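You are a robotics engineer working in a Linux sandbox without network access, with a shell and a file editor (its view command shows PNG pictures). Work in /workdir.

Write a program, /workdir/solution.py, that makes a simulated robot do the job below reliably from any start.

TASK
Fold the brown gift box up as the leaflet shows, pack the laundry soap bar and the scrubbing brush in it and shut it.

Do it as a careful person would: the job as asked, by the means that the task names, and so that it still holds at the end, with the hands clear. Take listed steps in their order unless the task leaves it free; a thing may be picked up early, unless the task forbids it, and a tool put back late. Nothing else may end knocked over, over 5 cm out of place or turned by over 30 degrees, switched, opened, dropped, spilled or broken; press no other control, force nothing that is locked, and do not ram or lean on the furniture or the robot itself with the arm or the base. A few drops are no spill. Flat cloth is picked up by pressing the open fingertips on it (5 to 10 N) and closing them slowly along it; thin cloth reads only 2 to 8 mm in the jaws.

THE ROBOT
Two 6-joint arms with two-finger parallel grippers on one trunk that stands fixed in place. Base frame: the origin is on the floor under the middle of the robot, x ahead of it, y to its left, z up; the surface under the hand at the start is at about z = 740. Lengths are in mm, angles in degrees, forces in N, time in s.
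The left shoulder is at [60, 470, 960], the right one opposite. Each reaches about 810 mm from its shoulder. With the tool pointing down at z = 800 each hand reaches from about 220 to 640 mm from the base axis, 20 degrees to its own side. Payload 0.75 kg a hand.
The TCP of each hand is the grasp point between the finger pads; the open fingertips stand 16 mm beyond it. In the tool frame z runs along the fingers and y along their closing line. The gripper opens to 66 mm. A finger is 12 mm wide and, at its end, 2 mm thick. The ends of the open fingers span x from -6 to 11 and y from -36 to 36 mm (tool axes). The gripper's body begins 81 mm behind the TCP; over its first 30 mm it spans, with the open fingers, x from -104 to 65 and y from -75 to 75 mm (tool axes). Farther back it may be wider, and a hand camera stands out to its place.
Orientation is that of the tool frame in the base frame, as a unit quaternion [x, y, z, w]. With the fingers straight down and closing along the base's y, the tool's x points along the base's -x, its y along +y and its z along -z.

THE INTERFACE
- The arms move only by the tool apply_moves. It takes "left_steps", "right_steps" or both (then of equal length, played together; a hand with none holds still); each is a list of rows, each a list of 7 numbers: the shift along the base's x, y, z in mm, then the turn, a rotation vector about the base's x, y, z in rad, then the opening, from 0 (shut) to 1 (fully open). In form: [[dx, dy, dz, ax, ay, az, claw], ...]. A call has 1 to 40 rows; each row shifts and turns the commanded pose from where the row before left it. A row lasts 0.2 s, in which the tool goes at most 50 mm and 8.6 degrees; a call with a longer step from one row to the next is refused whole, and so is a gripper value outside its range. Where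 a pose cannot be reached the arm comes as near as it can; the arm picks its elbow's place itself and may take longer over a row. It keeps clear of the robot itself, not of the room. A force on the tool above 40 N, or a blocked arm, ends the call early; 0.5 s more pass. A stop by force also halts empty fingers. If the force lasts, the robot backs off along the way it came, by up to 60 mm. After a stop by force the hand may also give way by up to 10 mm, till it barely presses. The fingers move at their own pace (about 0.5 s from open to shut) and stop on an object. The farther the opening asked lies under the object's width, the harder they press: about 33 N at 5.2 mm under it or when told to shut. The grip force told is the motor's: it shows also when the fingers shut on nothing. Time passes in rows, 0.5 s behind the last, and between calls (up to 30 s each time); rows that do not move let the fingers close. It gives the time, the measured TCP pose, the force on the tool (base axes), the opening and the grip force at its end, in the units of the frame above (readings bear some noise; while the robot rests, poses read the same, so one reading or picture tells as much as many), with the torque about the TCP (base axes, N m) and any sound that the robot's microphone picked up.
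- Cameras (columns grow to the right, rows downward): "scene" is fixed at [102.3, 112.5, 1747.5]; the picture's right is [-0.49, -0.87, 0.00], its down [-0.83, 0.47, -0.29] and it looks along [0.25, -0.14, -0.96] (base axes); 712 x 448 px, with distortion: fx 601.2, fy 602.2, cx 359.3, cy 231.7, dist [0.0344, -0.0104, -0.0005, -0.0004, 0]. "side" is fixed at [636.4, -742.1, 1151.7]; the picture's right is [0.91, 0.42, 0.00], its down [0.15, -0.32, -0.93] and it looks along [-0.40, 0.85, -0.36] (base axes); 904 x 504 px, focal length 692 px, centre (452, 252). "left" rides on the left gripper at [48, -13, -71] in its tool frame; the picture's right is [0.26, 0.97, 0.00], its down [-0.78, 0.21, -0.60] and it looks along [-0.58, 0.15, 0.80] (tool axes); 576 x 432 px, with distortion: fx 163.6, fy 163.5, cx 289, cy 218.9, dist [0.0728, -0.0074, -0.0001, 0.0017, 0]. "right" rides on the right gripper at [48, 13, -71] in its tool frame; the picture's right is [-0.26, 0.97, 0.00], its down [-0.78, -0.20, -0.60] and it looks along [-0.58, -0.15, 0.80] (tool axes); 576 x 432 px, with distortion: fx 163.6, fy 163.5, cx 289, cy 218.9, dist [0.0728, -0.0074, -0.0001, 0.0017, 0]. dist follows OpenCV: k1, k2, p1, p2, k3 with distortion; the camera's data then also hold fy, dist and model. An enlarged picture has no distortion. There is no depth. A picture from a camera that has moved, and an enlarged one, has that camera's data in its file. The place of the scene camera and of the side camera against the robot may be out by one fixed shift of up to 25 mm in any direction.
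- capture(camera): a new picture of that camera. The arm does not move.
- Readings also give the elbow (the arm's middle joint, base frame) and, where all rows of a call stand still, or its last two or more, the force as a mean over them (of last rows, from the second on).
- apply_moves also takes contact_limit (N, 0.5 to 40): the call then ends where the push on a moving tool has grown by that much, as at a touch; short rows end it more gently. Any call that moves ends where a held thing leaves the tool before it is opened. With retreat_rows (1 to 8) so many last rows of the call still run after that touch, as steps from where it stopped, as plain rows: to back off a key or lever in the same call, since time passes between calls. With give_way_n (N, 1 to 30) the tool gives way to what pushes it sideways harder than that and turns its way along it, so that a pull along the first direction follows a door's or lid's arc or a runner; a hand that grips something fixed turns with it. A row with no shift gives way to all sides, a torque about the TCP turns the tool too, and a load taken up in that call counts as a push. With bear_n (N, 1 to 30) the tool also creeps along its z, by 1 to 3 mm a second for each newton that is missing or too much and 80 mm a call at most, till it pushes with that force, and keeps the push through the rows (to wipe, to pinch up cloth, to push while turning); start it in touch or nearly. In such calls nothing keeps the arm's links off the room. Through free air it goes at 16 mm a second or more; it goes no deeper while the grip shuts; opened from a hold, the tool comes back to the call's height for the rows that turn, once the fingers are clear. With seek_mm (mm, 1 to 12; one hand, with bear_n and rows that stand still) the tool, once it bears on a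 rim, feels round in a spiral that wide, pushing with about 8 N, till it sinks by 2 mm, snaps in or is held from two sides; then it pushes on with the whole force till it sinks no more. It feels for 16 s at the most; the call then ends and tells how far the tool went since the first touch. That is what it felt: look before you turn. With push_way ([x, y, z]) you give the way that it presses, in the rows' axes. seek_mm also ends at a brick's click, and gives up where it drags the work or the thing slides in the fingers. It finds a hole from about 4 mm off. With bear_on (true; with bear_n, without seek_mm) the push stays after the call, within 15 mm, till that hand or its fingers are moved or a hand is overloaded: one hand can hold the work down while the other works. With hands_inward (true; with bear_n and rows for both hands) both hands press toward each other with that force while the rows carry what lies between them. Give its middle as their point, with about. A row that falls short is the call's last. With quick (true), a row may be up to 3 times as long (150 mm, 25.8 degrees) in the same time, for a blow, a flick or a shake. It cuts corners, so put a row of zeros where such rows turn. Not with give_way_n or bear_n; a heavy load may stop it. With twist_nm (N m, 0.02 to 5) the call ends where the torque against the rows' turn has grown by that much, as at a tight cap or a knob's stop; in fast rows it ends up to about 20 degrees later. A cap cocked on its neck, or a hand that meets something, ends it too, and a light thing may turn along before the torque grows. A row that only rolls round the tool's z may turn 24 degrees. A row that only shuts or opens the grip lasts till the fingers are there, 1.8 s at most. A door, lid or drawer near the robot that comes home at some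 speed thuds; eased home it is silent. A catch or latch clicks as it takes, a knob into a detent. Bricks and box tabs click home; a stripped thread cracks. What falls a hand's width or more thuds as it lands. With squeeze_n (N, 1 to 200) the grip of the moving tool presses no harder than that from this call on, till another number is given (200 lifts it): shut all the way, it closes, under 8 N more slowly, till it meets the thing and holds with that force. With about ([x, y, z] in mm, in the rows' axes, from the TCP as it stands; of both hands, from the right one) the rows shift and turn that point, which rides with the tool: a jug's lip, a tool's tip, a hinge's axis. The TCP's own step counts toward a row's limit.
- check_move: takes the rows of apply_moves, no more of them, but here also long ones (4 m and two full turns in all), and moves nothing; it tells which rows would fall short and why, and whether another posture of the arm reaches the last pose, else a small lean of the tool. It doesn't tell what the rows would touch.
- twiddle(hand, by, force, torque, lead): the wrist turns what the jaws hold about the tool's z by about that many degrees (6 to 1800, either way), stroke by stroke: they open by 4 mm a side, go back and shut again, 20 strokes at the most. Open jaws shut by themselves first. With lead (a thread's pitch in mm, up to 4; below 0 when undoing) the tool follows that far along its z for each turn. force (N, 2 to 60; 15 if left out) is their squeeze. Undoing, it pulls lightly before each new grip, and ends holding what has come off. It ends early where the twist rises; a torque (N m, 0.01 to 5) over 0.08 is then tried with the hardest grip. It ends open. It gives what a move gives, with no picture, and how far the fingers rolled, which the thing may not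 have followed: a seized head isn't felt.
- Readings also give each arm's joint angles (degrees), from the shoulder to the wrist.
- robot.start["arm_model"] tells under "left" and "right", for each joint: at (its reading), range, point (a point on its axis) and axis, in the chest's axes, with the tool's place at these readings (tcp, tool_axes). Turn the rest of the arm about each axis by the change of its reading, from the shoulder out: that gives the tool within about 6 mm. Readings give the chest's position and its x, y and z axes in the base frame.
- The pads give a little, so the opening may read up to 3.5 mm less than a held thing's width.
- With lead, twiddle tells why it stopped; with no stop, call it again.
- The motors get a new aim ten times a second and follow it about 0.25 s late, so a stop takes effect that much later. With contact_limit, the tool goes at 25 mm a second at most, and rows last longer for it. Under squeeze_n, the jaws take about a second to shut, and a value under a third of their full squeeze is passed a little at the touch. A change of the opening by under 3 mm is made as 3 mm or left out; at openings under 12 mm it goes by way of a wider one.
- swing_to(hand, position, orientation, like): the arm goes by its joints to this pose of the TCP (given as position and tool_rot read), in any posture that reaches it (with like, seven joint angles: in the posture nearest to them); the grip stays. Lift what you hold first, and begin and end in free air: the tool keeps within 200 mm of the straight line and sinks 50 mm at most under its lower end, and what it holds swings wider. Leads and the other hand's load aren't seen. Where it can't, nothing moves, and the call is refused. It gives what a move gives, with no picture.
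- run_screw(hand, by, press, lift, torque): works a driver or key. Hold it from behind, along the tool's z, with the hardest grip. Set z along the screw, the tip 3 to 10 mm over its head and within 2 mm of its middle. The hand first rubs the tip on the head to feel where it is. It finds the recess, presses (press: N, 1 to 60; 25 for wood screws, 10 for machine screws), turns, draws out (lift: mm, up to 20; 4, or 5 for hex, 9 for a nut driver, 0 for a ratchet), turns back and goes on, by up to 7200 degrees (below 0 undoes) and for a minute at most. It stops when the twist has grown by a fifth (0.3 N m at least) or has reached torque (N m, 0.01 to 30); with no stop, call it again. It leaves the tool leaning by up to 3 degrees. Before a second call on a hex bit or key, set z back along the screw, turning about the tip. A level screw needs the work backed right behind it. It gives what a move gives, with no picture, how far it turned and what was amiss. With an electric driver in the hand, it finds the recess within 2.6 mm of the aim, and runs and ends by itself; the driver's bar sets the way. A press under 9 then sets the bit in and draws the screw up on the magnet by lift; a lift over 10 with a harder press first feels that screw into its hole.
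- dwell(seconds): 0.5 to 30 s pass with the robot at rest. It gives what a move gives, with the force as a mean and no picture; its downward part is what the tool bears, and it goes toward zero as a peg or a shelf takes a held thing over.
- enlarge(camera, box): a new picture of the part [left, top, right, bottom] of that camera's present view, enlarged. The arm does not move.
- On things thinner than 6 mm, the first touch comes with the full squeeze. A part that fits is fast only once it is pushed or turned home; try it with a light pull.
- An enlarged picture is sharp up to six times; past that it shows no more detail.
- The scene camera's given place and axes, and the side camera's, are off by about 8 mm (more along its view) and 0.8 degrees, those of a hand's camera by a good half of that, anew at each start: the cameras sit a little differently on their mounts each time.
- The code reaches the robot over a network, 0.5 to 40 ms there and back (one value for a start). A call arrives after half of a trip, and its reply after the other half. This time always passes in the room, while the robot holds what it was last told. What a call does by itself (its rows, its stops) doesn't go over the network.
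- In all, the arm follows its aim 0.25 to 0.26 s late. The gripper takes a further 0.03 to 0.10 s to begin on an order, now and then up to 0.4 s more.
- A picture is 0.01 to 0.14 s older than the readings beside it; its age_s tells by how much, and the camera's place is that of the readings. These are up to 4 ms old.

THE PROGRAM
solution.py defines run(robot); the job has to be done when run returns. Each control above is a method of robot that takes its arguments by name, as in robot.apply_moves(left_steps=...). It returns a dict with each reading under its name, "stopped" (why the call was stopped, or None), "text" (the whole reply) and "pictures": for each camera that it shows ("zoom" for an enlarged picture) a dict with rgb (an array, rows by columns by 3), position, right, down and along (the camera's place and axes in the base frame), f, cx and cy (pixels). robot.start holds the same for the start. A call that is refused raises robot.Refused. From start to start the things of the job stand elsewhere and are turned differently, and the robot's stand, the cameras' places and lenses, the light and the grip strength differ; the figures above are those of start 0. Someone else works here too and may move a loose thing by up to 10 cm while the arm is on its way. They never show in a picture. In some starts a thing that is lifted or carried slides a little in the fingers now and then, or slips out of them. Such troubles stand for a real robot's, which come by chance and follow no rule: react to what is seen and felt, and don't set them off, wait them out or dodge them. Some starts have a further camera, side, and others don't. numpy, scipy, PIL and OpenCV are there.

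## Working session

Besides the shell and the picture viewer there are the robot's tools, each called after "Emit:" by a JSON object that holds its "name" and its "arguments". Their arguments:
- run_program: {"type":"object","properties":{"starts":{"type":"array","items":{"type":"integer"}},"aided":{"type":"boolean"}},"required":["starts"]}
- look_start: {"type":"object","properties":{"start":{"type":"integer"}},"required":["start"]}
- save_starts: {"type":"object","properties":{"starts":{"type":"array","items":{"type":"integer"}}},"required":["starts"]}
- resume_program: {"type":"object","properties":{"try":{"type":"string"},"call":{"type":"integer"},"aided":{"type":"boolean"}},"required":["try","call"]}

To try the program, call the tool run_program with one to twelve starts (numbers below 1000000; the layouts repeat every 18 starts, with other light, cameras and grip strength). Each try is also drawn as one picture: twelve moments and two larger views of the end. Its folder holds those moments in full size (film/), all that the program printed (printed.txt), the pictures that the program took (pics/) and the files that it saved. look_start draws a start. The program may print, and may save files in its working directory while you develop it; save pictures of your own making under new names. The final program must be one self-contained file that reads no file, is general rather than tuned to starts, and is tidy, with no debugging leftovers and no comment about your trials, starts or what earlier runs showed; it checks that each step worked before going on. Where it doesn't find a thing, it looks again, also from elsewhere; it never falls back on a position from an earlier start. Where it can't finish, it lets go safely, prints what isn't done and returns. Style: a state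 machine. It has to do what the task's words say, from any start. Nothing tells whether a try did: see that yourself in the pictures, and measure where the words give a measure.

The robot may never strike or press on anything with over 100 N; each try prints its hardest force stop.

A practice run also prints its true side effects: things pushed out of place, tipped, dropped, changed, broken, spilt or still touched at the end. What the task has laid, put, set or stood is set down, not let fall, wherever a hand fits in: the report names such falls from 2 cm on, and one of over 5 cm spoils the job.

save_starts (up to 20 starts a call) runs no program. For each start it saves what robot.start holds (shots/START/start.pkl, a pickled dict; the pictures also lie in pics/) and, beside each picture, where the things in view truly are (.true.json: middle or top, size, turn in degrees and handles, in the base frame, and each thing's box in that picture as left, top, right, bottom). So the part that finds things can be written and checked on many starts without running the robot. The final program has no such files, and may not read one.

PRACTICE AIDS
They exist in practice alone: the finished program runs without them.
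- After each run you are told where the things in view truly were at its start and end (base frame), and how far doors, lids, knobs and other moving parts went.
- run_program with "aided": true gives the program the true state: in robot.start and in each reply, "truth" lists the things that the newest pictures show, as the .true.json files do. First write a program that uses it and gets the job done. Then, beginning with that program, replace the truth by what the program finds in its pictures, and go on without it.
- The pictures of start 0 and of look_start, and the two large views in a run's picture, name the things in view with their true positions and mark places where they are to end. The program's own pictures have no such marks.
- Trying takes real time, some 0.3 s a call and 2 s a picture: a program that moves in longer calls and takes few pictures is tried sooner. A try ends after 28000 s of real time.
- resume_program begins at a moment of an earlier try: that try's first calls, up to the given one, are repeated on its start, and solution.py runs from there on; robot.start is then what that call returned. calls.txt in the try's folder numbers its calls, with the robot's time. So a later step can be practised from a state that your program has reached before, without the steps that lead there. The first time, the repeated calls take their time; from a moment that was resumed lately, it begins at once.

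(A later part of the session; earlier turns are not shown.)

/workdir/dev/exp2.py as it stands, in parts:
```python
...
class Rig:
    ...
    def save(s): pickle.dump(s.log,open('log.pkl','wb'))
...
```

```bash
cd /workdir && cat > dev/lids.py <<'E'
# per ShutLid stroke: true lid direction / flap at each stop, believed direction, box shift
import sys,re,glob,numpy as np
for f in sorted(sum((glob.glob(f'/workdir/runs/{r}_start*/printed.txt') for r in sys.argv[1].split(',')),[])):
    L=open(f).read().split('\n'); st={'bw':0,'l':0,'lf':0}; out=None
    for l in L:
        l0=l.split('|')[0]
        for k in st:
            m=re.search(r' %s=(-?[\d.]+)'%k,l0)
            if m: st[k]=float(m.group(1))
        if l.startswith('== ShutLid'): head=f.split('/')[-2].replace('_start','/')+' '+l.split()[3][0]+' '+l.split()[-1]
        m=re.search(r'tip (\S+) F (\S+) A (\S+) F (\S+) .*?\((-?\d+),(-?\d+),(-?\d+)',l)
        if l.strip().startswith('poised'):
            out=[head]; b0=np.array([float(m.group(i)) for i in (5,6)])
        if out and m:
            tip=np.array(m.group(1).split(','),float); A=m.group(3).split(',')
            d=np.degrees(np.arctan2(tip[2]-58.7,tip[1]-76.5))%360+2
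            sh=np.linalg.norm(np.array([float(m.group(i)) for i in (5,6)])-b0)
            out.append(f"{st['bw']+st['l']:.0f}({d:.0f})/{st['lf']:.0f}")
            if l.strip().startswith('let go'): print(' '.join(out),f'shift {sh:.0f}'); out=None
E
python3 dev/lids.py 073,074,075,077,081,083,086,088
```

```text
073/39 l -3,6,-7 151(151)/51 155(154)/63 154(154)/81 153(154)/96 153(154)/112 159(159)/112 164(164)/107 168(166)/95 shift 2
073/41 l -3,6,-7 152(151)/42 156(154)/51 155(153)/67 151(151)/90 160(159)/117 168(166)/94 168(166)/94 shift 5
073/43 l -3,6,-7 155(153)/49 155(153)/62 154(152)/80 154(153)/97 163(160)/100 171(168)/93 171(168)/93 shift 7
073/44 r 3,6,-7 155(153)/46 158(155)/58 154(153)/80 154(153)/94 159(156)/114 165(161)/110 169(165)/94 169(165)/94 shift 1
073/47 r 3,6,-7 153(153)/46 155(153)/59 155(152)/72 152(151)/97 163(160)/95 170(167)/93 170(167)/93 shift 8
073/48 l -3,6,-7 151(151)/43 154(153)/55 155(152)/66 151(150)/86 154(155)/116 164(163)/115 170(170)/93 170(170)/93 shift 2
073/49 l -1,7,-7 123(156)/50 115(153)/83 110(154)/101 104(152)/110 99(152)/116 99(155)/116 98(158)/116 98(160)/117 88(167)/128 35(168)/58 shift 82
073/50 r 1,6,-8 155(153)/39 157(155)/62 154(153)/83 155(153)/97 162(159)/100 170(166)/94 170(166)/94 shift 8
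073/53 l -3,6,-7 155(152)/41 158(154)/54 158(153)/69 155(151)/86 161(157)/106 169(165)/94 169(165)/94 shift 5
073/54 l -3,6,-7 154(152)/48 155(153)/60 154(153)/75 154(153)/95 163(160)/94 169(166)/94 169(166)/94 shift 5
074/36 l -3,6,-7 155(153)/46 158(155)/52 155(153)/74 155(153)/89 156(154)/101 164(161)/94 169(167)/94 169(167)/94 shift 1
074/38 l -1,7,-7 154(153)/52 156(154)/66 155(154)/81 155(153)/97 155(154)/112 158(158)/116 164(162)/111 168(166)/105 169(167)/94 shift 4
074/40 l -3,6,-7 152(151)/46 154(152)/59 155(152)/72 155(152)/89 164(160)/96 171(168)/93 171(168)/93 shift 10
074/49 r 3,6,-7 154(152)/48 156(154)/64 156(153)/77 155(153)/96 164(160)/94 169(166)/93 169(166)/93 shift 8
074/52 l -5,4,-7 157(153)/39 157(151)/60 156(151)/78 161(156)/100 168(163)/94 176(170)/91 176(170)/91 shift 11
074/63 r 3,6,-7 154(154)/46 156(155)/58 155(153)/75 153(153)/89 153(154)/117 160(160)/114 166(165)/110 167(165)/98 shift 2
075/56 r 1,6,-8 154(152)/52 156(154)/63 156(154)/77 154(154)/98 154(153)/113 160(158)/111 164(162)/108 171(166)/94 171(167)/94 shift 3
075/57 l -3,6,-7 152(152)/41 154(153)/51 154(152)/64 151(151)/84 153(154)/114 164(163)/113 171(170)/93 171(170)/93 shift 1
075/58 l -3,6,-7 152(152)/55 154(154)/62 153(153)/78 153(153)/88 159(158)/111 168(165)/94 168(165)/94 shift 7
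075/59 l -3,6,-7 154(153)/39 156(154)/55 156(153)/71 152(152)/87 153(152)/112 161(160)/120 168(166)/115 170(167)/94 shift 3
075/60 l -3,6,-7 154(153)/52 156(155)/61 155(154)/75 153(153)/96 154(154)/108 160(159)/111 167(165)/94 167(165)/94 shift 1
075/61 l -3,6,-7 153(153)/50 156(155)/62 155(153)/78 153(152)/95 154(155)/112 162(160)/109 168(166)/105 171(169)/94 shift 2
075/62 l -3,6,-7 152(152)/46 156(154)/58 154(153)/75 151(151)/92 155(155)/119 163(161)/118 171(168)/93 171(169)/93 shift 3
075/64 l -3,6,-7 153(152)/51 156(155)/61 155(154)/77 153(153)/96 153(153)/111 161(160)/110 169(166)/94 169(166)/94 shift 1
075/65 r 3,6,-7 153(154)/55 154(154)/62 154(154)/78 153(153)/95 153(154)/110 160(160)/110 166(165)/104 167(166)/94 shift 2
075/67 r 3,6,-7 153(151)/51 156(154)/64 155(153)/80 155(153)/93 164(160)/94 171(168)/93 171(168)/93 shift 7
075/73 l -3,6,-7 154(153)/49 155(154)/61 155(153)/77 155(153)/93 162(158)/94 167(165)/94 167(164)/94 shift 6
077/63 l -3,6,-7 154(154)/37 155(155)/48 152(152)/71 150(151)/88 154(156)/120 162(162)/117 168(167)/111 170(168)/94 shift 4
077/66 l -3,6,-7 151(151)/40 154(153)/53 154(152)/64 154(151)/78 151(152)/108 158(160)/121 164(165)/117 166(166)/94 shift 8
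077/68 l -1,6,-8 154(153)/50 156(154)/61 154(153)/81 154(153)/97 155(154)/112 161(159)/111 166(163)/107 170(167)/94 170(167)/94 shift 1
077/69 l -3,6,-7 154(153)/46 154(154)/61 154(153)/75 154(153)/92 161(158)/101 168(165)/94 168(165)/94 shift 8
077/70 l -3,6,-7 151(151)/50 155(154)/60 155(154)/75 153(153)/87 152(152)/112 160(161)/118 167(166)/106 167(166)/94 shift 3
077/71 r 3,6,-7 155(154)/43 158(155)/54 155(153)/76 155(153)/86 155(153)/122 159(158)/118 162(160)/115 166(163)/113 171(169)/93 172(169)/93 shift 1
077/72 l -3,6,-7 154(152)/49 158(155)/59 156(154)/73 156(154)/89 156(154)/103 163(161)/102 171(168)/93 171(169)/93 shift 1
077/81 l -3,6,-7 153(153)/46 154(153)/58 153(153)/76 152(153)/89 157(156)/115 163(161)/114 168(165)/94 168(165)/94 shift 2
077/85 l -1,7,-7 153(152)/44 155(154)/61 154(153)/81 154(153)/96 155(154)/115 158(157)/112 163(161)/108 168(166)/104 169(166)/94 shift 2
081/72 l -3,6,-7 152(151)/48 156(154)/57 156(153)/71 154(152)/91 156(154)/104 164(161)/98 170(167)/94 170(167)/94 shift 1
081/74 l -3,6,-7 153(153)/47 155(153)/59 155(153)/74 152(151)/90 153(153)/110 160(160)/115 166(165)/110 167(165)/95 shift 2
081/76 l -1,7,-7 155(154)/45 160(157)/58 158(155)/76 156(154)/90 160(156)/111 166(163)/106 173(169)/93 173(169)/93 shift 2
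081/77 l -3,6,-7 152(152)/45 155(154)/57 155(152)/70 152(151)/91 160(158)/116 167(165)/94 167(165)/94 shift 7
081/78 l -3,6,-7 152(152)/52 155(153)/64 155(154)/76 152(153)/97 152(153)/112 158(158)/112 163(163)/108 169(169)/94 169(169)/94 shift 1
081/80 l -3,6,-7 154(152)/49 156(153)/62 154(152)/79 154(152)/96 164(160)/94 170(167)/93 170(167)/93 shift 8
081/83 r 3,6,-7 154(153)/47 157(155)/61 156(154)/76 153(152)/95 162(159)/101 171(168)/93 171(168)/93 shift 6
081/86 r -1,6,-8 154(153)/48 156(154)/59 155(154)/76 155(154)/94 158(155)/111 161(159)/107 166(163)/94 169(165)/94 169(165)/94 shift 4
081/87 l -3,6,-7 148(149)/44 151(151)/51 151(150)/66 151(150)/78 151(152)/107 161(161)/116 169(168)/94 169(168)/94 shift 2
081/89 l -3,6,-7 153(154)/46 153(154)/60 153(153)/74 153(153)/83 151(152)/102 158(158)/117 167(164)/94 167(165)/94 shift 7
083/100 l -3,6,-7 152(150)/50 156(154)/61 156(153)/74 153(151)/91 163(160)/94 168(166)/94 168(166)/94 shift 4
083/101 r 3,6,-7 154(155)/50 155(156)/64 154(154)/78 153(154)/94 153(154)/106 159(160)/111 166(165)/103 167(166)/94 shift 0
083/102 l -3,6,-7 153(153)/41 155(154)/53 152(152)/75 152(152)/88 160(159)/110 170(167)/94 170(167)/94 shift 8
083/103 l -3,6,-7 153(154)/51 155(155)/62 153(153)/82 153(153)/93 153(154)/110 161(160)/106 168(165)/94 168(166)/94 shift 5
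083/104 l -1,6,-8 153(152)/47 156(154)/59 154(153)/77 152(152)/93 156(155)/122 160(160)/117 163(163)/115 168(167)/112 170(168)/94 shift 4
083/106 l -3,6,-7 153(152)/53 155(154)/65 154(154)/80 154(154)/96 156(155)/111 164(162)/104 171(169)/93 171(169)/93 shift 3
083/107 l -3,6,-7 153(153)/49 153(153)/62 154(152)/75 154(153)/96 161(158)/108 168(165)/94 168(165)/94 shift 8
083/109 l -1,7,-7 154(153)/50 156(154)/63 155(154)/78 154(154)/97 154(154)/116 159(158)/112 160(160)/110 167(164)/106 168(166)/94 shift 4
083/117 l -1,6,-8 151(152)/56 154(155)/63 153(154)/81 153(154)/93 153(153)/110 155(156)/113 161(161)/113 165(164)/111 166(165)/94 shift 4
083/92 l -3,6,-7 156(154)/48 158(155)/61 157(154)/77 154(153)/93 162(158)/97 169(165)/94 169(165)/94 shift 8
083/93 l -3,6,-7 152(152)/44 155(154)/58 153(153)/76 153(152)/90 153(153)/110 163(162)/116 170(168)/94 170(168)/94 shift 3
083/97 l -3,6,-7 153(152)/51 156(154)/63 156(153)/80 155(153)/91 161(158)/108 169(166)/94 169(166)/94 shift 6
086/140 l -1,6,-8 153(153)/51 155(155)/66 153(153)/84 153(153)/96 154(154)/112 158(158)/112 161(161)/110 168(166)/94 168(166)/94 shift 4
086/153 r 3,6,-7 152(151)/50 154(152)/59 156(153)/68 153(151)/86 160(157)/116 167(163)/94 167(163)/94 shift 4
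088/144 l -1,6,-8 155(153)/51 156(155)/61 154(153)/81 154(154)/97 154(154)/110 162(160)/108 165(163)/106 171(168)/93 171(168)/93 shift 1
088/147 l -3,6,-7 151(151)/51 154(153)/59 153(153)/72 150(151)/90 150(152)/108 162(161)/110 170(168)/94 170(168)/94 shift 4
088/148 l -3,6,-7 150(150)/52 154(154)/62 154(153)/75 152(152)/94 154(154)/108 163(162)/108 170(168)/94 170(168)/94 shift 2
088/150 l -3,6,-7 151(149)/50 156(154)/51 156(153)/63 153(151)/87 155(153)/101 163(162)/95 168(166)/94 168(166)/94 shift 2
088/151 l -3,6,-7 153(152)/49 155(154)/59 155(153)/73 152(152)/89 152(152)/104 160(160)/116 169(168)/94 170(169)/94 shift 4
088/152 l -3,6,-7 154(153)/49 157(155)/62 156(154)/80 154(153)/98 154(153)/111 160(158)/111 168(165)/99 168(165)/94 shift 3
088/156 l -3,6,-7 151(151)/52 154(154)/60 153(153)/74 153(152)/86 153(153)/112 164(162)/95 169(168)/94 169(168)/94 shift 6
088/158 l -3,6,-7 154(153)/51 157(155)/62 153(152)/86 154(153)/95 155(153)/109 162(160)/107 167(165)/94 167(165)/94 shift 5
088/161 l -3,6,-7 154(152)/50 157(154)/62 157(154)/76 154(153)/93 158(155)/108 166(162)/102 171(167)/93 171(167)/93 shift 0
088/163 l -3,6,-7 154(153)/52 154(153)/64 154(153)/79 154(153)/90 158(155)/109 166(162)/94 170(166)/94 170(166)/94 shift 7
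088/164 l -3,6,-7 154(153)/47 154(153)/59 154(153)/71 154(153)/82 161(158)/110 167(163)/94 171(168)/93 171(168)/93 shift 9
088/171 r 1,7,-7 156(154)/46 157(155)/61 157(155)/79 157(155)/97 163(157)/94 167(163)/94 171(168)/93 171(168)/93 shift 17
```

Emit:
{"name": "resume_program", "arguments": {"try": "089_start181", "call": 800, "aided": true}}

```text
start 181: the program ran to its end; ended at 1124 s after 6 calls; force stops 0; side effects: gift box lid is still touched; picture: runs/094_start181/film.png
truly, at the start (base frame, mm): brown gift box middle [353.0, 105.0, 741.0], turned 32.0 degrees; laundry soap bar middle [486.0, -139.0, 754.0], turned 98.0 degrees; brown gift box inside top [352.0, 107.0, 743.0], turned 32.0 degrees; scrubbing brush middle [595.0, -107.0, 755.0], turned -58.0 degrees; brown gift box back wall middle [297.0, 195.0, 741.0], turned to -0.0 degrees (shut 90.0, open 0.0); brown gift box left back ear middle [196.0, 129.0, 741.0], turned to 0.0 degrees (shut 90.0, open 0.0); brown gift box left side middle [251.0, 42.0, 741.0], turned to -0.0 degrees (shut 90.0, open 0.0); brown gift box right back ear middle [400.0, 256.0, 741.0], turned to 0.0 degrees (shut 90.0, open 0.0); brown gift box right side middle [454.0, 169.0, 741.0], turned to -0.0 degrees (shut 90.0, open 0.0); brown gift box lid middle [244.0, 280.0, 741.0], turned to 0.0 degrees (shut 90.0, open 0.0); brown gift box front wall middle [408.0, 16.0, 741.0], turned to -0.0 degrees (shut 90.0, open 0.0); brown gift box left lid wing middle [150.0, 225.0, 741.0], turned to 0.0 degrees (shut 90.0, open 0.0); brown gift box right lid wing middle [334.0, 340.0, 741.0], turned to 0.0 degrees (shut 90.0, open 0.0); brown gift box wall top middle [425.0, -11.0, 741.0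], turned to -0.0 degrees (shut 90.0, open 0.0); brown gift box left front ear middle [305.0, -45.0, 741.0], turned to -0.0 degrees (shut 90.0, open 0.0); brown gift box right front ear middle [509.0, 82.0, 741.0], turned to -0.0 degrees (shut 90.0, open 0.0)
truly, at the end (base frame, mm): brown gift box middle [339.0, 106.0, 741.0], turned -172.0 degrees; laundry soap bar middle [310.0, 110.0, 757.0], turned 97.0 degrees; scrubbing brush middle [379.0, 102.0, 758.0], turned -80.0 degrees; brown gift box lid middle [341.0, 92.0, 826.0], turned to 72.0 degrees (shut 90.0, open 0.0); brown gift box lid flap middle [328.0, 181.0, 854.0], turned to 19.0 degrees (shut 90.0, open 0.0); brown gift box wall top middle [328.0, 179.0, 798.0], turned to 93.3 degrees (shut 90.0, open 0.0); brown gift box left lid wing middle [423.0, 115.0, 807.0], turned to 95.9 degrees (shut 90.0, open 0.0); brown gift box right lid wing middle [254.0, 91.0, 807.0], turned to 92.7 degrees (shut 90.0, open 0.0); brown gift box front wall middle [328.0, 182.0, 770.0], turned to 89.5 degrees (shut 90.0, open 0.0); brown gift box inner wall middle [329.0, 175.0, 770.0], turned to 85.9 degrees (shut 90.0, open 0.0); brown gift box back wall middle [350.0, 28.0, 770.0], turned to 85.7 degrees (shut 90.0, open 0.0); brown gift box left side middle [429.0, 120.0, 770.0], turned to 89.7 degrees (shut 90.0, open 0.0); brown gift box left back ear middle [411.0, 43.0, 770.0], turned to 89.3 degrees (shut 90.0, open 0.0); brown gift box right side middle [248.0, 93.0, 770.0], turned to 90.2 degrees (shut 90.0, open 0.0); brown gift box right back ear middle [288.0, 25.0, 770.0], turned to 89.6 degrees (shut 90.0, open 0.0); leaflet middle [575.0, 470.0, 873.0], turned -52.0 degrees
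truly, parts that move: brown gift box back wall turns from 90 (shut) to 0 (open) degrees: -0 at the start, -0 to 90.3 on the way, 85.7 at the end; brown gift box left back ear turns from 90 (shut) to 0 (open) degrees: 0 at the start, 0 to 89.3 on the way, 89.3 at the end; brown gift box left side turns from 90 (shut) to 0 (open) degrees: -0 at the start, -0 to 89.7 on the way, 89.7 at the end; brown gift box right back ear turns from 90 (shut) to 0 (open) degrees: 0 at the start, 0 to 89.6 on the way, 89.6 at the end; brown gift box right side turns from 90 (shut) to 0 (open) degrees: -0 at the start, -0 to 90.2 on the way, 90.2 at the end; brown gift box lid turns from 90 (shut) to 0 (open) degrees: 0 at the start, 0 to 88.7 on the way, 72 at the end; brown gift box front wall turns from 90 (shut) to 0 (open) degrees: -0 at the start, -0 to 89.8 on the way, 89.5 at the end; brown gift box left lid wing turns from 90 (shut) to 0 (open) degrees: 0 at the start, 0 to 96.3 on the way, 95.9 at the end
```

Emit:
{"name": "resume_program", "arguments": {"try": "089_start181", "call": 805, "aided": true}}

```text
start 181: the program ran to its end; ended at 1128 s after 6 calls; force stops 0; side effects: gift box lid is still touched; gift box flap is still touched; picture: runs/095_start181/film.png
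truly, at the start (base frame, mm): brown gift box middle [353.0, 105.0, 741.0], turned 32.0 degrees; laundry soap bar middle [486.0, -139.0, 754.0], turned 98.0 degrees; brown gift box inside top [352.0, 107.0, 743.0], turned 32.0 degrees; scrubbing brush middle [595.0, -107.0, 755.0], turned -58.0 degrees; brown gift box back wall middle [297.0, 195.0, 741.0], turned to -0.0 degrees (shut 90.0, open 0.0); brown gift box left back ear middle [196.0, 129.0, 741.0], turned to 0.0 degrees (shut 90.0, open 0.0); brown gift box left side middle [251.0, 42.0, 741.0], turned to -0.0 degrees (shut 90.0, open 0.0); brown gift box right back ear middle [400.0, 256.0, 741.0], turned to 0.0 degrees (shut 90.0, open 0.0); brown gift box right side middle [454.0, 169.0, 741.0], turned to -0.0 degrees (shut 90.0, open 0.0); brown gift box lid middle [244.0, 280.0, 741.0], turned to 0.0 degrees (shut 90.0, open 0.0); brown gift box front wall middle [408.0, 16.0, 741.0], turned to -0.0 degrees (shut 90.0, open 0.0); brown gift box left lid wing middle [150.0, 225.0, 741.0], turned to 0.0 degrees (shut 90.0, open 0.0); brown gift box right lid wing middle [334.0, 340.0, 741.0], turned to 0.0 degrees (shut 90.0, open 0.0); brown gift box wall top middle [425.0, -11.0, 741.0], turned to -0.0 degrees (shut 90.0, open 0.0); brown gift box left front ear middle [305.0, -45.0, 741.0], turned to -0.0 degrees (shut 90.0, open 0.0); brown gift box right front ear middle [509.0, 82.0, 741.0], turned to -0.0 degrees (shut 90.0, open 0.0)
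truly, at the end (base frame, mm): brown gift box middle [345.0, 73.0, 741.0], turned -170.0 degrees; brown gift box lid flap middle [331.0, 154.0, 840.0], turned to 5.4 degrees (shut 90.0, open 0.0); brown gift box lid middle [347.0, 63.0, 817.0], turned to 78.3 degrees (shut 90.0, open 0.0); brown gift box front wall middle [332.0, 149.0, 770.0], turned to 89.5 degrees (shut 90.0, open 0.0); brown gift box left lid wing middle [429.0, 86.0, 797.0], turned to 95.8 degrees (shut 90.0, open 0.0); brown gift box right lid wing middle [261.0, 56.0, 797.0], turned to 92.7 degrees (shut 90.0, open 0.0); brown gift box left side middle [436.0, 89.0, 770.0], turned to 89.7 degrees (shut 90.0, open 0.0); brown gift box right side middle [255.0, 57.0, 770.0], turned to 90.2 degrees (shut 90.0, open 0.0); brown gift box back wall middle [359.0, -4.0, 770.0], turned to 86.5 degrees (shut 90.0, open 0.0); brown gift box left back ear middle [419.0, 12.0, 770.0], turned to 89.4 degrees (shut 90.0, open 0.0); brown gift box right back ear middle [297.0, -10.0, 770.0], turned to 89.4 degrees (shut 90.0, open 0.0); leaflet middle [575.0, 470.0, 873.0], turned -52.0 degrees
truly, parts that move: brown gift box back wall turns from 90 (shut) to 0 (open) degrees: -0 at the start, -0 to 86.5 on the way, 86.5 at the end; brown gift box left back ear turns from 90 (shut) to 0 (open) degrees: 0 at the start, 0 to 89.4 on the way, 89.4 at the end; brown gift box left side turns from 90 (shut) to 0 (open) degrees: -0 at the start, -0 to 89.7 on the way, 89.7 at the end; brown gift box right back ear turns from 90 (shut) to 0 (open) degrees: 0 at the start, 0 to 89.4 on the way, 89.4 at the end; brown gift box right side turns from 90 (shut) to 0 (open) degrees: -0 at the start, -0 to 90.2 on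 the way, 90.2 at the end; brown gift box lid turns from 90 (shut) to 0 (open) degrees: 0 at the start, 0 to 78.3 on the way, 78.3 at the end; brown gift box front wall turns from 90 (shut) to 0 (open) degrees: -0 at the start, -0 to 89.5 on the way, 89.5 at the end; brown gift box left lid wing turns from 90 (shut) to 0 (open) degrees: 0 at the start, 0 to 95.9 on the way, 95.8 at the end
```

```bash
cd /workdir && for r in 094 095; do head -c 1500 runs/${r}_start181/printed.txt | sed 's/  */ /g'; done; python3 - <<'E'
from PIL import Image, ImageDraw
import glob
W,H=520,390
im=Image.new('RGB',(W*3,H*2))
for j,r in enumerate(('094','095')):
    f=sorted(glob.glob(f'/workdir/runs/{r}_start181/pics/*.png'))
    for i,n in enumerate((f[1],f[3],f[2])):
        p=Image.open(n).convert('RGB'); p.thumbnail((W,H))
        ImageDraw.Draw(p).text((3,3),r+n[-12:],fill=(255,255,0))
        im.paste(p,(i*W,j*H))
im.save('/tmp/pr.png')
E
```

```text
left tip 0,-130,96 z 13,43,-89 x -53,79,30 F -1,1,3
right tip -4,-8,97 z 2,-65,-76 x 4,-76,65 F 1,3,2
END t=1123 #6 (339,106,-172) fw=90 wt=93 iw=86 bw=86 l=72 lf=19 ls=90 lbe=89 llw=96 rs=90 rfe=90? rbe=90 rlw=93 p bar=310,110,757,97,0 brush=379,102,758,-80,0
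 left tip 6,-108,67 z 12,45,-89 x -53,78,32 F 3,-6,2
right tip -3,-38,93 z -0,-64,-77 x 1,-77,64 F -3,2,3
END t=1128 #6 (345,73,-170) fw=90 wt=93? iw=86? bw=86 l=78 lf=5.4 ls=90 lbe=89 llw=96 rs=90 rfe=90? rbe=89 rlw=93 p bar=316,84,757,99,0 brush=385,76,758,-79,0
 
```

View /tmp/pr.png

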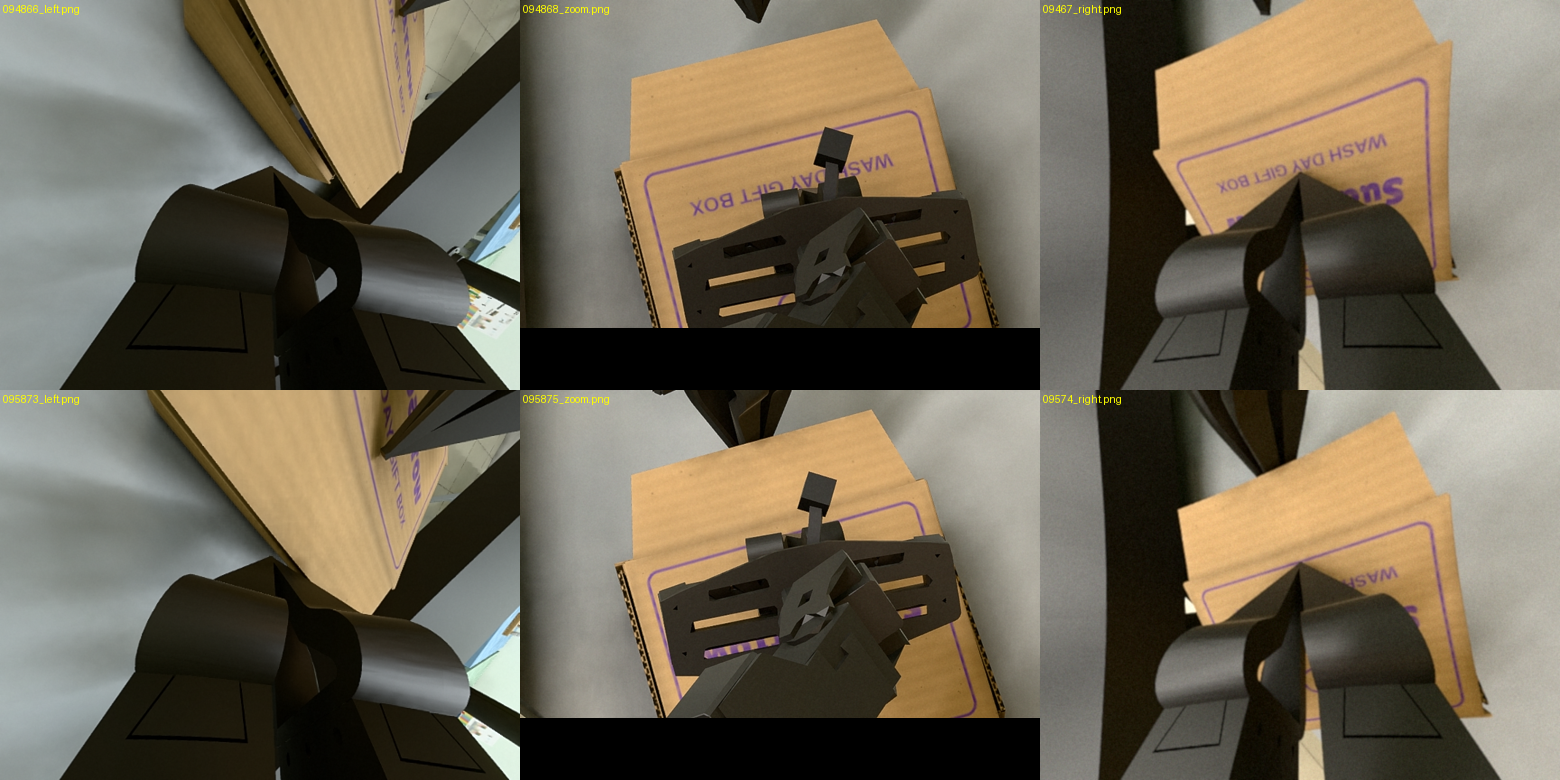

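```bash
cd /workdir; cp -r src src_bak_089; sed -n '/^class View/,/^class Ground/p' src/m4_vision.py; sed -n '/^class Sight/,$p' src/m4_vision.py
```

```text
class View:
    """One picture. Cardboard stands out by its `tone`, the log of red over blue, whatever the light."""

    def __init__(self, source, picture, reading=None):
        self.source, self.reading = source, reading
        axes = np.stack([picture[key] for key in ("right", "down", "along")], 1)
        self.camera = self.given = Frame(Rotation.from_matrix(axes).as_matrix(), np.array(picture["position"], float))
        self.focal = np.array([picture["f"], picture.get("fy", picture["f"])])
        self.centre = np.array([picture["cx"], picture["cy"]])
        self.lens = np.array(picture.get("dist", np.zeros(5)), float)
        log = np.log(cv2.GaussianBlur(np.float32(picture["rgb"]), (0, 0), 0.7) + 8)
        lit = log.max(-1) > np.percentile(log[..., 0], 85) - 1.5
        self.maps = np.dstack([log[..., 0] - log[..., 2], log.mean(-1), cv2.erode(np.float32(lit), np.ones((3, 3)))])

    def gain(self, square):
        return 1 + square * (self.lens[0] + square * (self.lens[1] + square * self.lens[4]))

    def project(self, points):
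        """The pixels of points in the base frame; far outside the picture for what the lens cannot show."""
        local = (points - self.camera.origin) @ self.camera.rot
        x, y = (local[..., i] / np.maximum(local[..., 2], 1e-3) for i in (0, 1))
        square = np.minimum(x * x + y * y, 5.0)
        gain, (p1, p2) = self.gain(square), self.lens[2:4]
        bent = np.stack([x * gain + 2 * p1 * x * y + p2 * (square + 2 * x * x),
                         y * gain + 2 * p2 * x * y + p1 * (square + 2 * y * y)], -1)
        return np.where(square[..., None] < 5, self.centre + self.focal * bent, -9999.0)

    def sample(self, pixels):
        """Tone, lightness and whether they can be trusted, at an array of pixels."""
        flat = np.float32(pixels).reshape(-1, 2)
        padded = np.pad(flat, ((0, -len(flat) % 512 or 512), (0, 0))).reshape(-1, 512, 2)
        found = cv2.remap(self.maps, padded, None, cv2.INTER_LINEAR, borderMode=cv2.BORDER_CONSTANT)
        return found.reshape(-1, 3)[:len(flat)].reshape(*pixels.shape[:-1], 3)

    def cardboard(self):
        """A map at a quarter of the size: 1 for cardboard, -1 for the table, 0 for what is left out."""
        tone, _, trust = cv2.split(cv2.resize(self.maps, None, fx=0.25, fy=0.25, interpolation=cv2.INTER_AREA))
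        return np.interp(tone - np.percentile(tone[trust >= 0.9 * trust.max()], 18), (0.2, 0.45), (-1, 1)) * trust

    def filling(self, solids):
        """The area in square mm that shows cardboard within the silhouette of convex solids, less that which does not."""
        covered = np.zeros(self.cardboard.shape, np.uint8)
        for pixels in map(self.project, solids):
            if pixels.min() > -9999:
                cv2.fillConvexPoly(covered, np.int32(pixels * 4 - 6), 1, cv2.LINE_8, 4)
        return (self.cardboard * covered).sum() * (4 * np.linalg.norm(solids[0][0] - self.camera.origin) / self.focal[0]) ** 2

    def mask(self, balls, radii, blocks):
        """Leaves out of the picture these spheres and these cuboids, each given as a frame and two corners."""
        height, width = self.maps.shape[:2]
        bent = (np.dstack(np.meshgrid(np.arange(1.5, width, 4), np.arange(1.5, height, 4))) - self.centre) / self.focal
        straight = bent
        for _ in range(6):
            straight = bent / self.gain(np.minimum((straight * straight).sum(-1, keepdims=True), 5))
        rays = unit(np.dstack([straight, np.ones(straight.shape[:2])])) @ self.camera.rot.T
        balls = balls - self.camera.origin
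        reach = np.linalg.norm(balls, axis=1)
        apart = reach > radii + 8
        hidden = (rays @ balls[apart].T > np.sqrt(reach[apart] ** 2 - radii[apart] ** 2)).any(-1)
        for frame, low, high in blocks:
            eye, way = frame.inverse()(self.camera.origin), rays @ frame.rot + 1e-9
            near, far = np.sort([(low - eye) / way, (high - eye) / way], 0)
            hidden |= np.maximum(near.max(-1), 0) < far.min(-1)
        self.maps[..., 2] *= cv2.resize(np.float32(~hidden), (width, height))


class Outline:
    """The panels as convex slabs, and their outlines cut into short straight pieces, on the flat blank."""
    PIECE = 17.0

    def __init__(self):
        self.names = list(PANELS)
        self.planes = np.tile([0.0, 0.0, 1.0, BOARD], (len(PANELS), 10, 1))
        self.planes[:, -1] = 0, 0, -1, 0
        pieces = []
        for number, panel in enumerate(PANELS.values()):
            corners = np.pad(panel.outline, ((0, 0), (0, 1)))
            for edge, (a, b) in enumerate(zip(corners, np.roll(corners, 1, 0))):
                out = unit(np.cross(b - a, Z))
                out *= np.sign(out @ (a - corners.mean(0)))
                self.planes[number, edge] = *out, out @ a
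                count = int(np.ceil(np.linalg.norm(b - a) / self.PIECE))
                pieces += [(number, a + (b - a) * (i + 0.5) / count, (b - a) / count, out) for i in range(count)]
        self.panel, self.middle, self.span, self.out = map(np.array, zip(*pieces))
        tabs = (self.middle[:, 1] < -195) & (abs(abs(self.middle[:, 0]) - 52) < 16)
        self.middle[tabs] -= Y * 2.4
        self.carries = np.array([[crease in lineage(name) for crease in CREASES] for name in PANELS])

    def posed(self, box, angles):
        """The rotations and origins of all panels in the base frame."""
        frames = panel_frames(angles)
        return (box.rot @ np.array([frames[name].rot for name in self.names]),
                box(np.array([frames[name].origin for name in self.names])))

    def first_hit(self, rots, origins, eye, points):
        """How far beyond each point the ray from the eye first meets a panel, and which one."""
        normals = self.planes[..., :3] @ np.swapaxes(rots, 1, 2)
        gaps = self.planes[..., 3] - (normals * (eye - origins)[:, None]).sum(-1)
        rates = (unit(points - eye) @ normals.reshape(-1, 3).T).reshape(-1, *gaps.shape) + 1e-12
        enter = np.where(rates < 0, gaps / rates, 0).max(-1)
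        leave = np.where(rates > 0, gaps / rates, np.inf).min(-1)
        hits = np.where(enter < leave, enter, np.inf)
        return hits.min(-1) - np.linalg.norm(points - eye, axis=-1), hits.argmin(-1)

    def contours(self, view, rots, origins, among=None):
        """The pieces of outline that the camera sees against the table or against cardboard well behind them."""
        chosen = np.arange(len(self.panel)) if among is None else np.flatnonzero(among[self.panel])
        panel, eye = self.panel[chosen], view.camera.origin
        middle, span, out = ((rots[panel] @ part[chosen, :, None])[..., 0] for part in (self.middle, self.span, self.out))
        up, middle = rots[panel, :, 2], middle + origins[panel]
        sight = eye - middle - up * BOARD / 2
        above, before = (sight * up).sum(-1, keepdims=True), (sight * out).sum(-1, keepdims=True)
        on_top = (above > 0) != (before > 0)
        middle = middle + up * BOARD * on_top
        across = unit(out * abs(above) + up * abs(before) * (2 * on_top - 1))
        stride = view.project(middle + across) - view.project(middle)
        seen = np.flatnonzero(view.sample(view.project(middle + across))[:, 1] > 0)
        behind, backing = self.first_hit(rots, origins, eye, middle[seen] + across[seen] * 2.5)
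        inside, _ = self.first_hit(rots, origins, eye, middle[seen] - across[seen] * 0.7)
        flush = (abs(((middle[seen] - origins[backing]) * rots[backing, :, 2]).sum(-1)) < 7) & (behind < np.inf)
        kept = (behind > 7) & (inside > -9) & ~flush
        seen = seen[kept]
        return Contours(panel[seen], middle[seen], span[seen], across[seen], stride[seen], np.isinf(behind[kept]))


@dataclass
class Contours:
    """Pieces of the box's contours in one view. `across` points away from the cardboard; `stride` is a mm of it in pixels."""
    panel: np.ndarray
    middle: np.ndarray
    span: np.ndarray
    across: np.ndarray
    stride: np.ndarray
    bare: np.ndarray

    @property
    def scale(self):
        return np.linalg.norm(self.stride, axis=-1)

    def evidence(self, view, reach):
        """How much it looks like such a contour, from 0 to 1, at each pixel up to `reach` from where it should be."""
        points = view.project(self.middle[:, None] + self.span[:, None] * np.linspace(-0.4, 0.4, 5)[:, None])
        steps = np.arange(-reach - 2, reach + 3)[:, None] * unit(self.stride)[:, None, None]
        found = view.sample(points[:, :, None] + steps)
        profile, trusted = found.mean(1), found[..., 2].mean(1) > 0.7
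        drop = (profile[:, :-4] + profile[:, 1:-3] - profile[:, 3:-1] - profile[:, 4:]) / 2
        strength = np.where(self.bare[:, None], np.maximum(drop[..., 0], 0) / 0.15, abs(drop[..., 1]) / 0.2)
        return strength ** 2 / (1 + strength ** 2), trusted[:, :-4] & trusted[:, 4:], strength

    def offsets(self, view, spread):
        """How far out each piece is seen, in mm, and how sure that is. `spread` is the doubt beforehand, in pixels."""
        reach = int(min(40, 2.5 * spread.max(initial=0) + 2))
        likeness, trusted, strength = self.evidence(view, reach)
        peaks = (strength[:, 1:-1] >= strength[:, :-2]) & (strength[:, 1:-1] > strength[:, 2:]) & trusted[:, 1:-1]
        steps = np.arange(1 - reach, reach)
        scores = np.where(peaks, likeness[:, 1:-1] ** 2 * np.exp(-0.5 * (steps / spread[:, None]) ** 2), 0)
        best, rows = scores.argmax(1), np.arange(len(scores))
        low, top, high = (strength[rows, best + i] for i in range(3))
        shift = steps[best] + 0.5 * (high - low) / np.maximum(2 * top - low - high, 1e-6)
        return shift / self.scale, scores.max(1) / (scores.sum(1) + 0.06)

    def support(self, view, slack):
        """For each piece, from -1 to 1, whether the picture shows it within `slack` mm; 0 where it cannot tell."""
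        likeness, trusted, _ = self.evidence(view, 4)
        near = np.exp(-0.5 * (np.arange(-4, 5) / (1.0 + slack * self.scale[:, None])) ** 4)
        length = np.linalg.norm(view.project(self.middle + self.span) - view.project(self.middle), axis=-1)
        weight = trusted[:, 4] * np.minimum(length / 12, 1) * np.where(self.bare, 1, 0.7)
        return weight * np.clip(3 * ((likeness * trusted * near).max(1) - 0.42), -1, 1), weight


OUTLINE = Outline()


class Ground:
class Sight:
    """A Kalman filter over the box's place, its creases, and how the arms and the cameras truly stand."""
    PART = {"box": slice(0, 3), "angles": slice(3, 17), "left": slice(17, 35), "right": slice(35, 53), "scene": slice(53, 59)}
    DRIFT = np.concatenate([[0.3, 0.3, 0.1], np.full(14, 0.5), Calibration.DRIFT, Calibration.DRIFT, [0.3] * 3, [0.01] * 3])

    def __init__(self):
        self.state = np.zeros(len(self.DRIFT))
        self.cov = np.diag(np.concatenate([self.DRIFT[:17], Calibration.SPREAD, Calibration.SPREAD, [14] * 3, [0.6] * 3]) ** 2)

    @property
    def box(self):
        return on_table(self.state[:3])

    @property
    def angles(self):
        return dict(zip(CREASES, self.state[self.PART["angles"]].tolist()))

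    def calibration(self, hand):
        return Calibration(hand, self.state[self.PART[hand]])

    def assume(self, index, values, spreads):
        """Forgets what was known of a part of the state, and takes these values for it."""
        index = np.atleast_1d(np.arange(len(self.state))[index])
        self.state[index], self.cov[index], self.cov[:, index] = values, 0, 0
        self.cov[index, index] = np.square(spreads)

    def loosen(self, slid):
        self.cov[:3, :3] += np.diag([slid, slid, slid / 2.5]) ** 2

    def assume_angle(self, name, angle, spread):
        self.assume(3 + CREASES.index(name), angle, spread)

    def camera(self, view, change=0.0):
        values = self.state[self.PART[view.source]] + change
        if view.source not in HANDS:
            return nudged(view.given, values)
        calibration = Calibration(view.source, values)
        return calibration.camera(calibration.true_pose(view.reading))

    def camera_twists(self, view):
        steps = np.eye(len(self.state[self.PART[view.source]])) * 0.05
        return np.array([twist(self.camera(view), self.camera(view, step)) for step in steps]).T / 0.05

    def box_twists(self, rots, origins):
        """How a unit of each of the box's coordinates, and a degree of each crease, move what they carry."""
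        points, axes = (np.array(part)[..., None] for part in zip(*map(crease_axis, CREASES)))
        points = np.vstack([self.box.origin, (rots[1:] @ points)[..., 0] + origins[1:]])
        axes = np.radians(np.vstack([Z, (rots[1:] @ axes)[..., 0]]))
        return np.vstack([np.eye(6)[:2], np.hstack([np.cross(points, axes), axes])]).T

    def refine(self, views, among=None, rounds=7):
        """Takes in what the views show of the contours of the panels, looking ever closer round where they should be."""
        start, prior = self.state.copy(), self.cov + np.diag(self.DRIFT ** 2)
        firmness, cov = np.linalg.inv(prior), 0.0
        twists = [self.camera_twists(view) for view in views]
        for width in 0.55 ** np.arange(rounds):
            posed_panels, found = OUTLINE.posed(self.box, self.angles), []
            box_twists = self.box_twists(*posed_panels)
            for view, camera_twists in zip(views, twists):
                view.camera = self.camera(view)
                contours = OUTLINE.contours(view, *posed_panels, among)
                wrenches = np.hstack([contours.across, np.cross(contours.middle, contours.across)])
                rows = np.zeros((len(wrenches), len(start)))
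                rows[:, :17] = wrenches @ box_twists
                rows[:, 3:17] *= OUTLINE.carries[contours.panel]
                rows[:, self.PART[view.source]] = -wrenches @ camera_twists
                doubt = np.sqrt((rows @ (prior * width ** 2 + cov) * rows).sum(1))
                offsets, sure = contours.offsets(view, doubt * contours.scale + 1.2)
                noise = (0.6 / contours.scale) ** 2 + np.where(contours.bare, 0.6, 1.5) ** 2 + (doubt / 4) ** 2
                found.append((rows, offsets, sure, noise))
            rows, offsets, sure, noise = map(np.concatenate, zip(*found))
            weights = sure / noise
            for _ in range(5):
                cov = np.linalg.inv(firmness + rows.T @ (rows * weights[:, None]))
                change = cov @ (rows.T @ (weights * offsets) - firmness @ (self.state - start))
                weights = sure / (noise + (offsets - rows @ change) ** 2)
            self.state = self.state + change
        self.cov = cov
        for view in views:
            view.camera = self.camera(view)

    def support(self, views, angles, among=None, slack=1.0):
        """For each panel, how much speaks for its contours on balance, and how much of them is in view."""
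        posed_panels, sums = OUTLINE.posed(self.box, angles), np.zeros((2, len(PANELS)))
        for view in views:
            contours = OUTLINE.contours(view, *posed_panels, among)
            sums += [np.bincount(contours.panel, part, len(PANELS)) for part in contours.support(view, slack)]
        return sums

    def see_fingers(self, view):
        """Finds how a hand's camera sits on its mount from the dark outlines of the open fingers."""
        corners = np.array([(FINGER_OUTLINE + Y * view.reading.width / 2) * (1, finger, 1) for finger in (1, -1)])
        points = corners[:, :-1, None] + np.diff(corners, axis=1)[:, :, None] * np.linspace(0.2, 0.8, 6)[:, None]
        values, firmness = np.zeros(6), np.diag(Calibration.SPREAD[Calibration.MOUNT] ** -2)

        def pixels(mount):
            view.camera = Calibration(view.source, np.append(np.zeros(12), mount)).mount
            return view.project(points)

        for reach in (22, 9, 7, 5, 5):
            at = pixels(values)
            out = unit(at[:, :, -1] - at[:, :, 0])[:, :, None, ::-1] * (1, -1)
            out = out * np.sign(((at - at[:, ::2].mean((1, 2))[:, None, None]) * out).sum(-1).mean(-1))[..., None, None]
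            steps = np.arange(-reach, reach, 0.5)
            light = view.sample(at[..., None, :] + steps[:, None] * out[..., None, :])[..., 1]
            rise = light[..., 4:] - light[..., :-4]
            near = abs(steps - steps[rise.argmax(-1) + 2][..., None] - 0.5) < 3
            slope = np.maximum(np.gradient(np.exp(light), axis=-1), 0) * near + 1e-9
            offsets, sure = (slope @ steps / slope.sum(-1)).ravel(), rise.max(-1) > 0.5
            sure[:, 1] &= reach < 8
            rows = np.array([((pixels(values + step) - at) * out).sum(-1).ravel() for step in np.eye(6) * 0.1]).T / 0.1
            change = np.zeros(6)
            for misfit in (20, reach / 3, reach / 6, reach / 6):
                weights = 2 * sure.ravel() / (1 + ((offsets - rows @ change) / misfit) ** 2)
                cov = np.linalg.inv(firmness + rows.T @ (rows * weights[:, None]))
                change = cov @ (rows.T @ (weights * offsets) - firmness @ values)
            values = values + change
        mount = slice(self.PART[view.source].stop - 6, self.PART[view.source].stop)
        self.assume(mount, values, 0)
        self.cov[mount, mount] = 1.5 * cov
        view.camera = self.camera(view)

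    def search_box(self, views, near, reach, turn_by):
        """Looks for the box all over a part of the table."""
        grounds = [Ground(view) for view in views]
        likenesses = [ground.rising(ground.warmth, 0.2, 0.45) for ground in grounds]
        yaws = near[2] + np.arange(-turn_by, turn_by + 1, 5)
        self.assume(self.PART["box"], best_place(grounds, likenesses, slabs(self.angles), near, reach, yaws, 14)[1], (8, 8, 2.5))

    def agreement(self, views, among=None):
        """From -1 to 1, how well the views show the box as it is taken to be."""
        support, weight = self.support(views, self.angles, among).sum(1)
        return support / (weight + 4)

    def try_refine(self, views, among=None, doubt=0.0, least=0.35):
        """Refines, but goes back to what was known before if the views do not agree with the outcome.

        What has been learnt of an arm holds less well in a new posture; `doubt` says by how many mm.
        """
        before = self.state.copy(), self.cov.copy()
        for hand in {view.source for view in views} & set(HANDS):
            index = self.PART[hand].start + np.arange(3, 9)
            self.cov[index, index] += (doubt * np.array([0.13, 0.13, 0.13, 1, 1, 1])) ** 2
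        self.refine(views, among)
        if self.agreement(views, among) > least:
            return True
        self.state, self.cov = before
        for view in views:
            view.camera = self.camera(view)
        return False

    def merit(self, views, angles, among):
        """How well the views show the box with these angles, by the contours of some panels and by its silhouette."""
        solids = [*map(self.box, slabs(angles))]
        return self.support(views, angles, among, 1.5)[0].sum() + sum(view.filling(solids) for view in views) / 300

    def scan(self, views, among, names, choices, margin):
        """Takes that one of these settings of some creases which the views show best, by a margin over the present one."""
        angles = self.angles
        choices = np.vstack([[angles[name] for name in names], choices])
        scores = np.array([self.merit(views, {**angles, **dict(zip(names, choice))}, among) for choice in choices])
        best = np.argmax(scores - margin * np.minimum(abs(choices - choices[0]).sum(1) / 15, 1))
        if best:
            for name, angle in zip(names, choices[best]):
                self.assume_angle(name, angle, 3.0)

    def track(self, views, doubtful):
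        """Finds the box in new views, and the angles of the creases named and of any others that do not fit."""
        def carried(creases):
            return OUTLINE.carries[:, np.isin(CREASES, list(creases))].any(1)

        place = self.state[:3].copy()
        self.loosen(5.0)
        for reach, turn_by in ((40, 15), (170, 45), (500, 180), (None, None)):
            if self.try_refine(views, ~carried(doubtful), doubt=1.5):
                break
            if reach is None:
                self.assume(self.PART["box"], place, (5, 5, 2.5))
                raise Trouble("the box is not to be seen")
            self.search_box(views, place, reach, turn_by)
        for name in CREASES:
            names, choices = CHAINS.get(name, ([name], np.arange(-48 if name in EARS else 0, 121, 3)[:, None]))
            among = carried(names) & ~carried(other for other in doubtful if name in lineage(other)[1:])
            support, weight = self.support(views, self.angles, among, 1.5).sum(1)
            if names and (set(names) & set(doubtful) or support < 0.2 * weight - 1):
                self.scan(views, among, names, choices, 1.5 if name in doubtful else 5.0)
        if not self.try_refine(views):
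            raise Trouble("the box does not look as it should")
```

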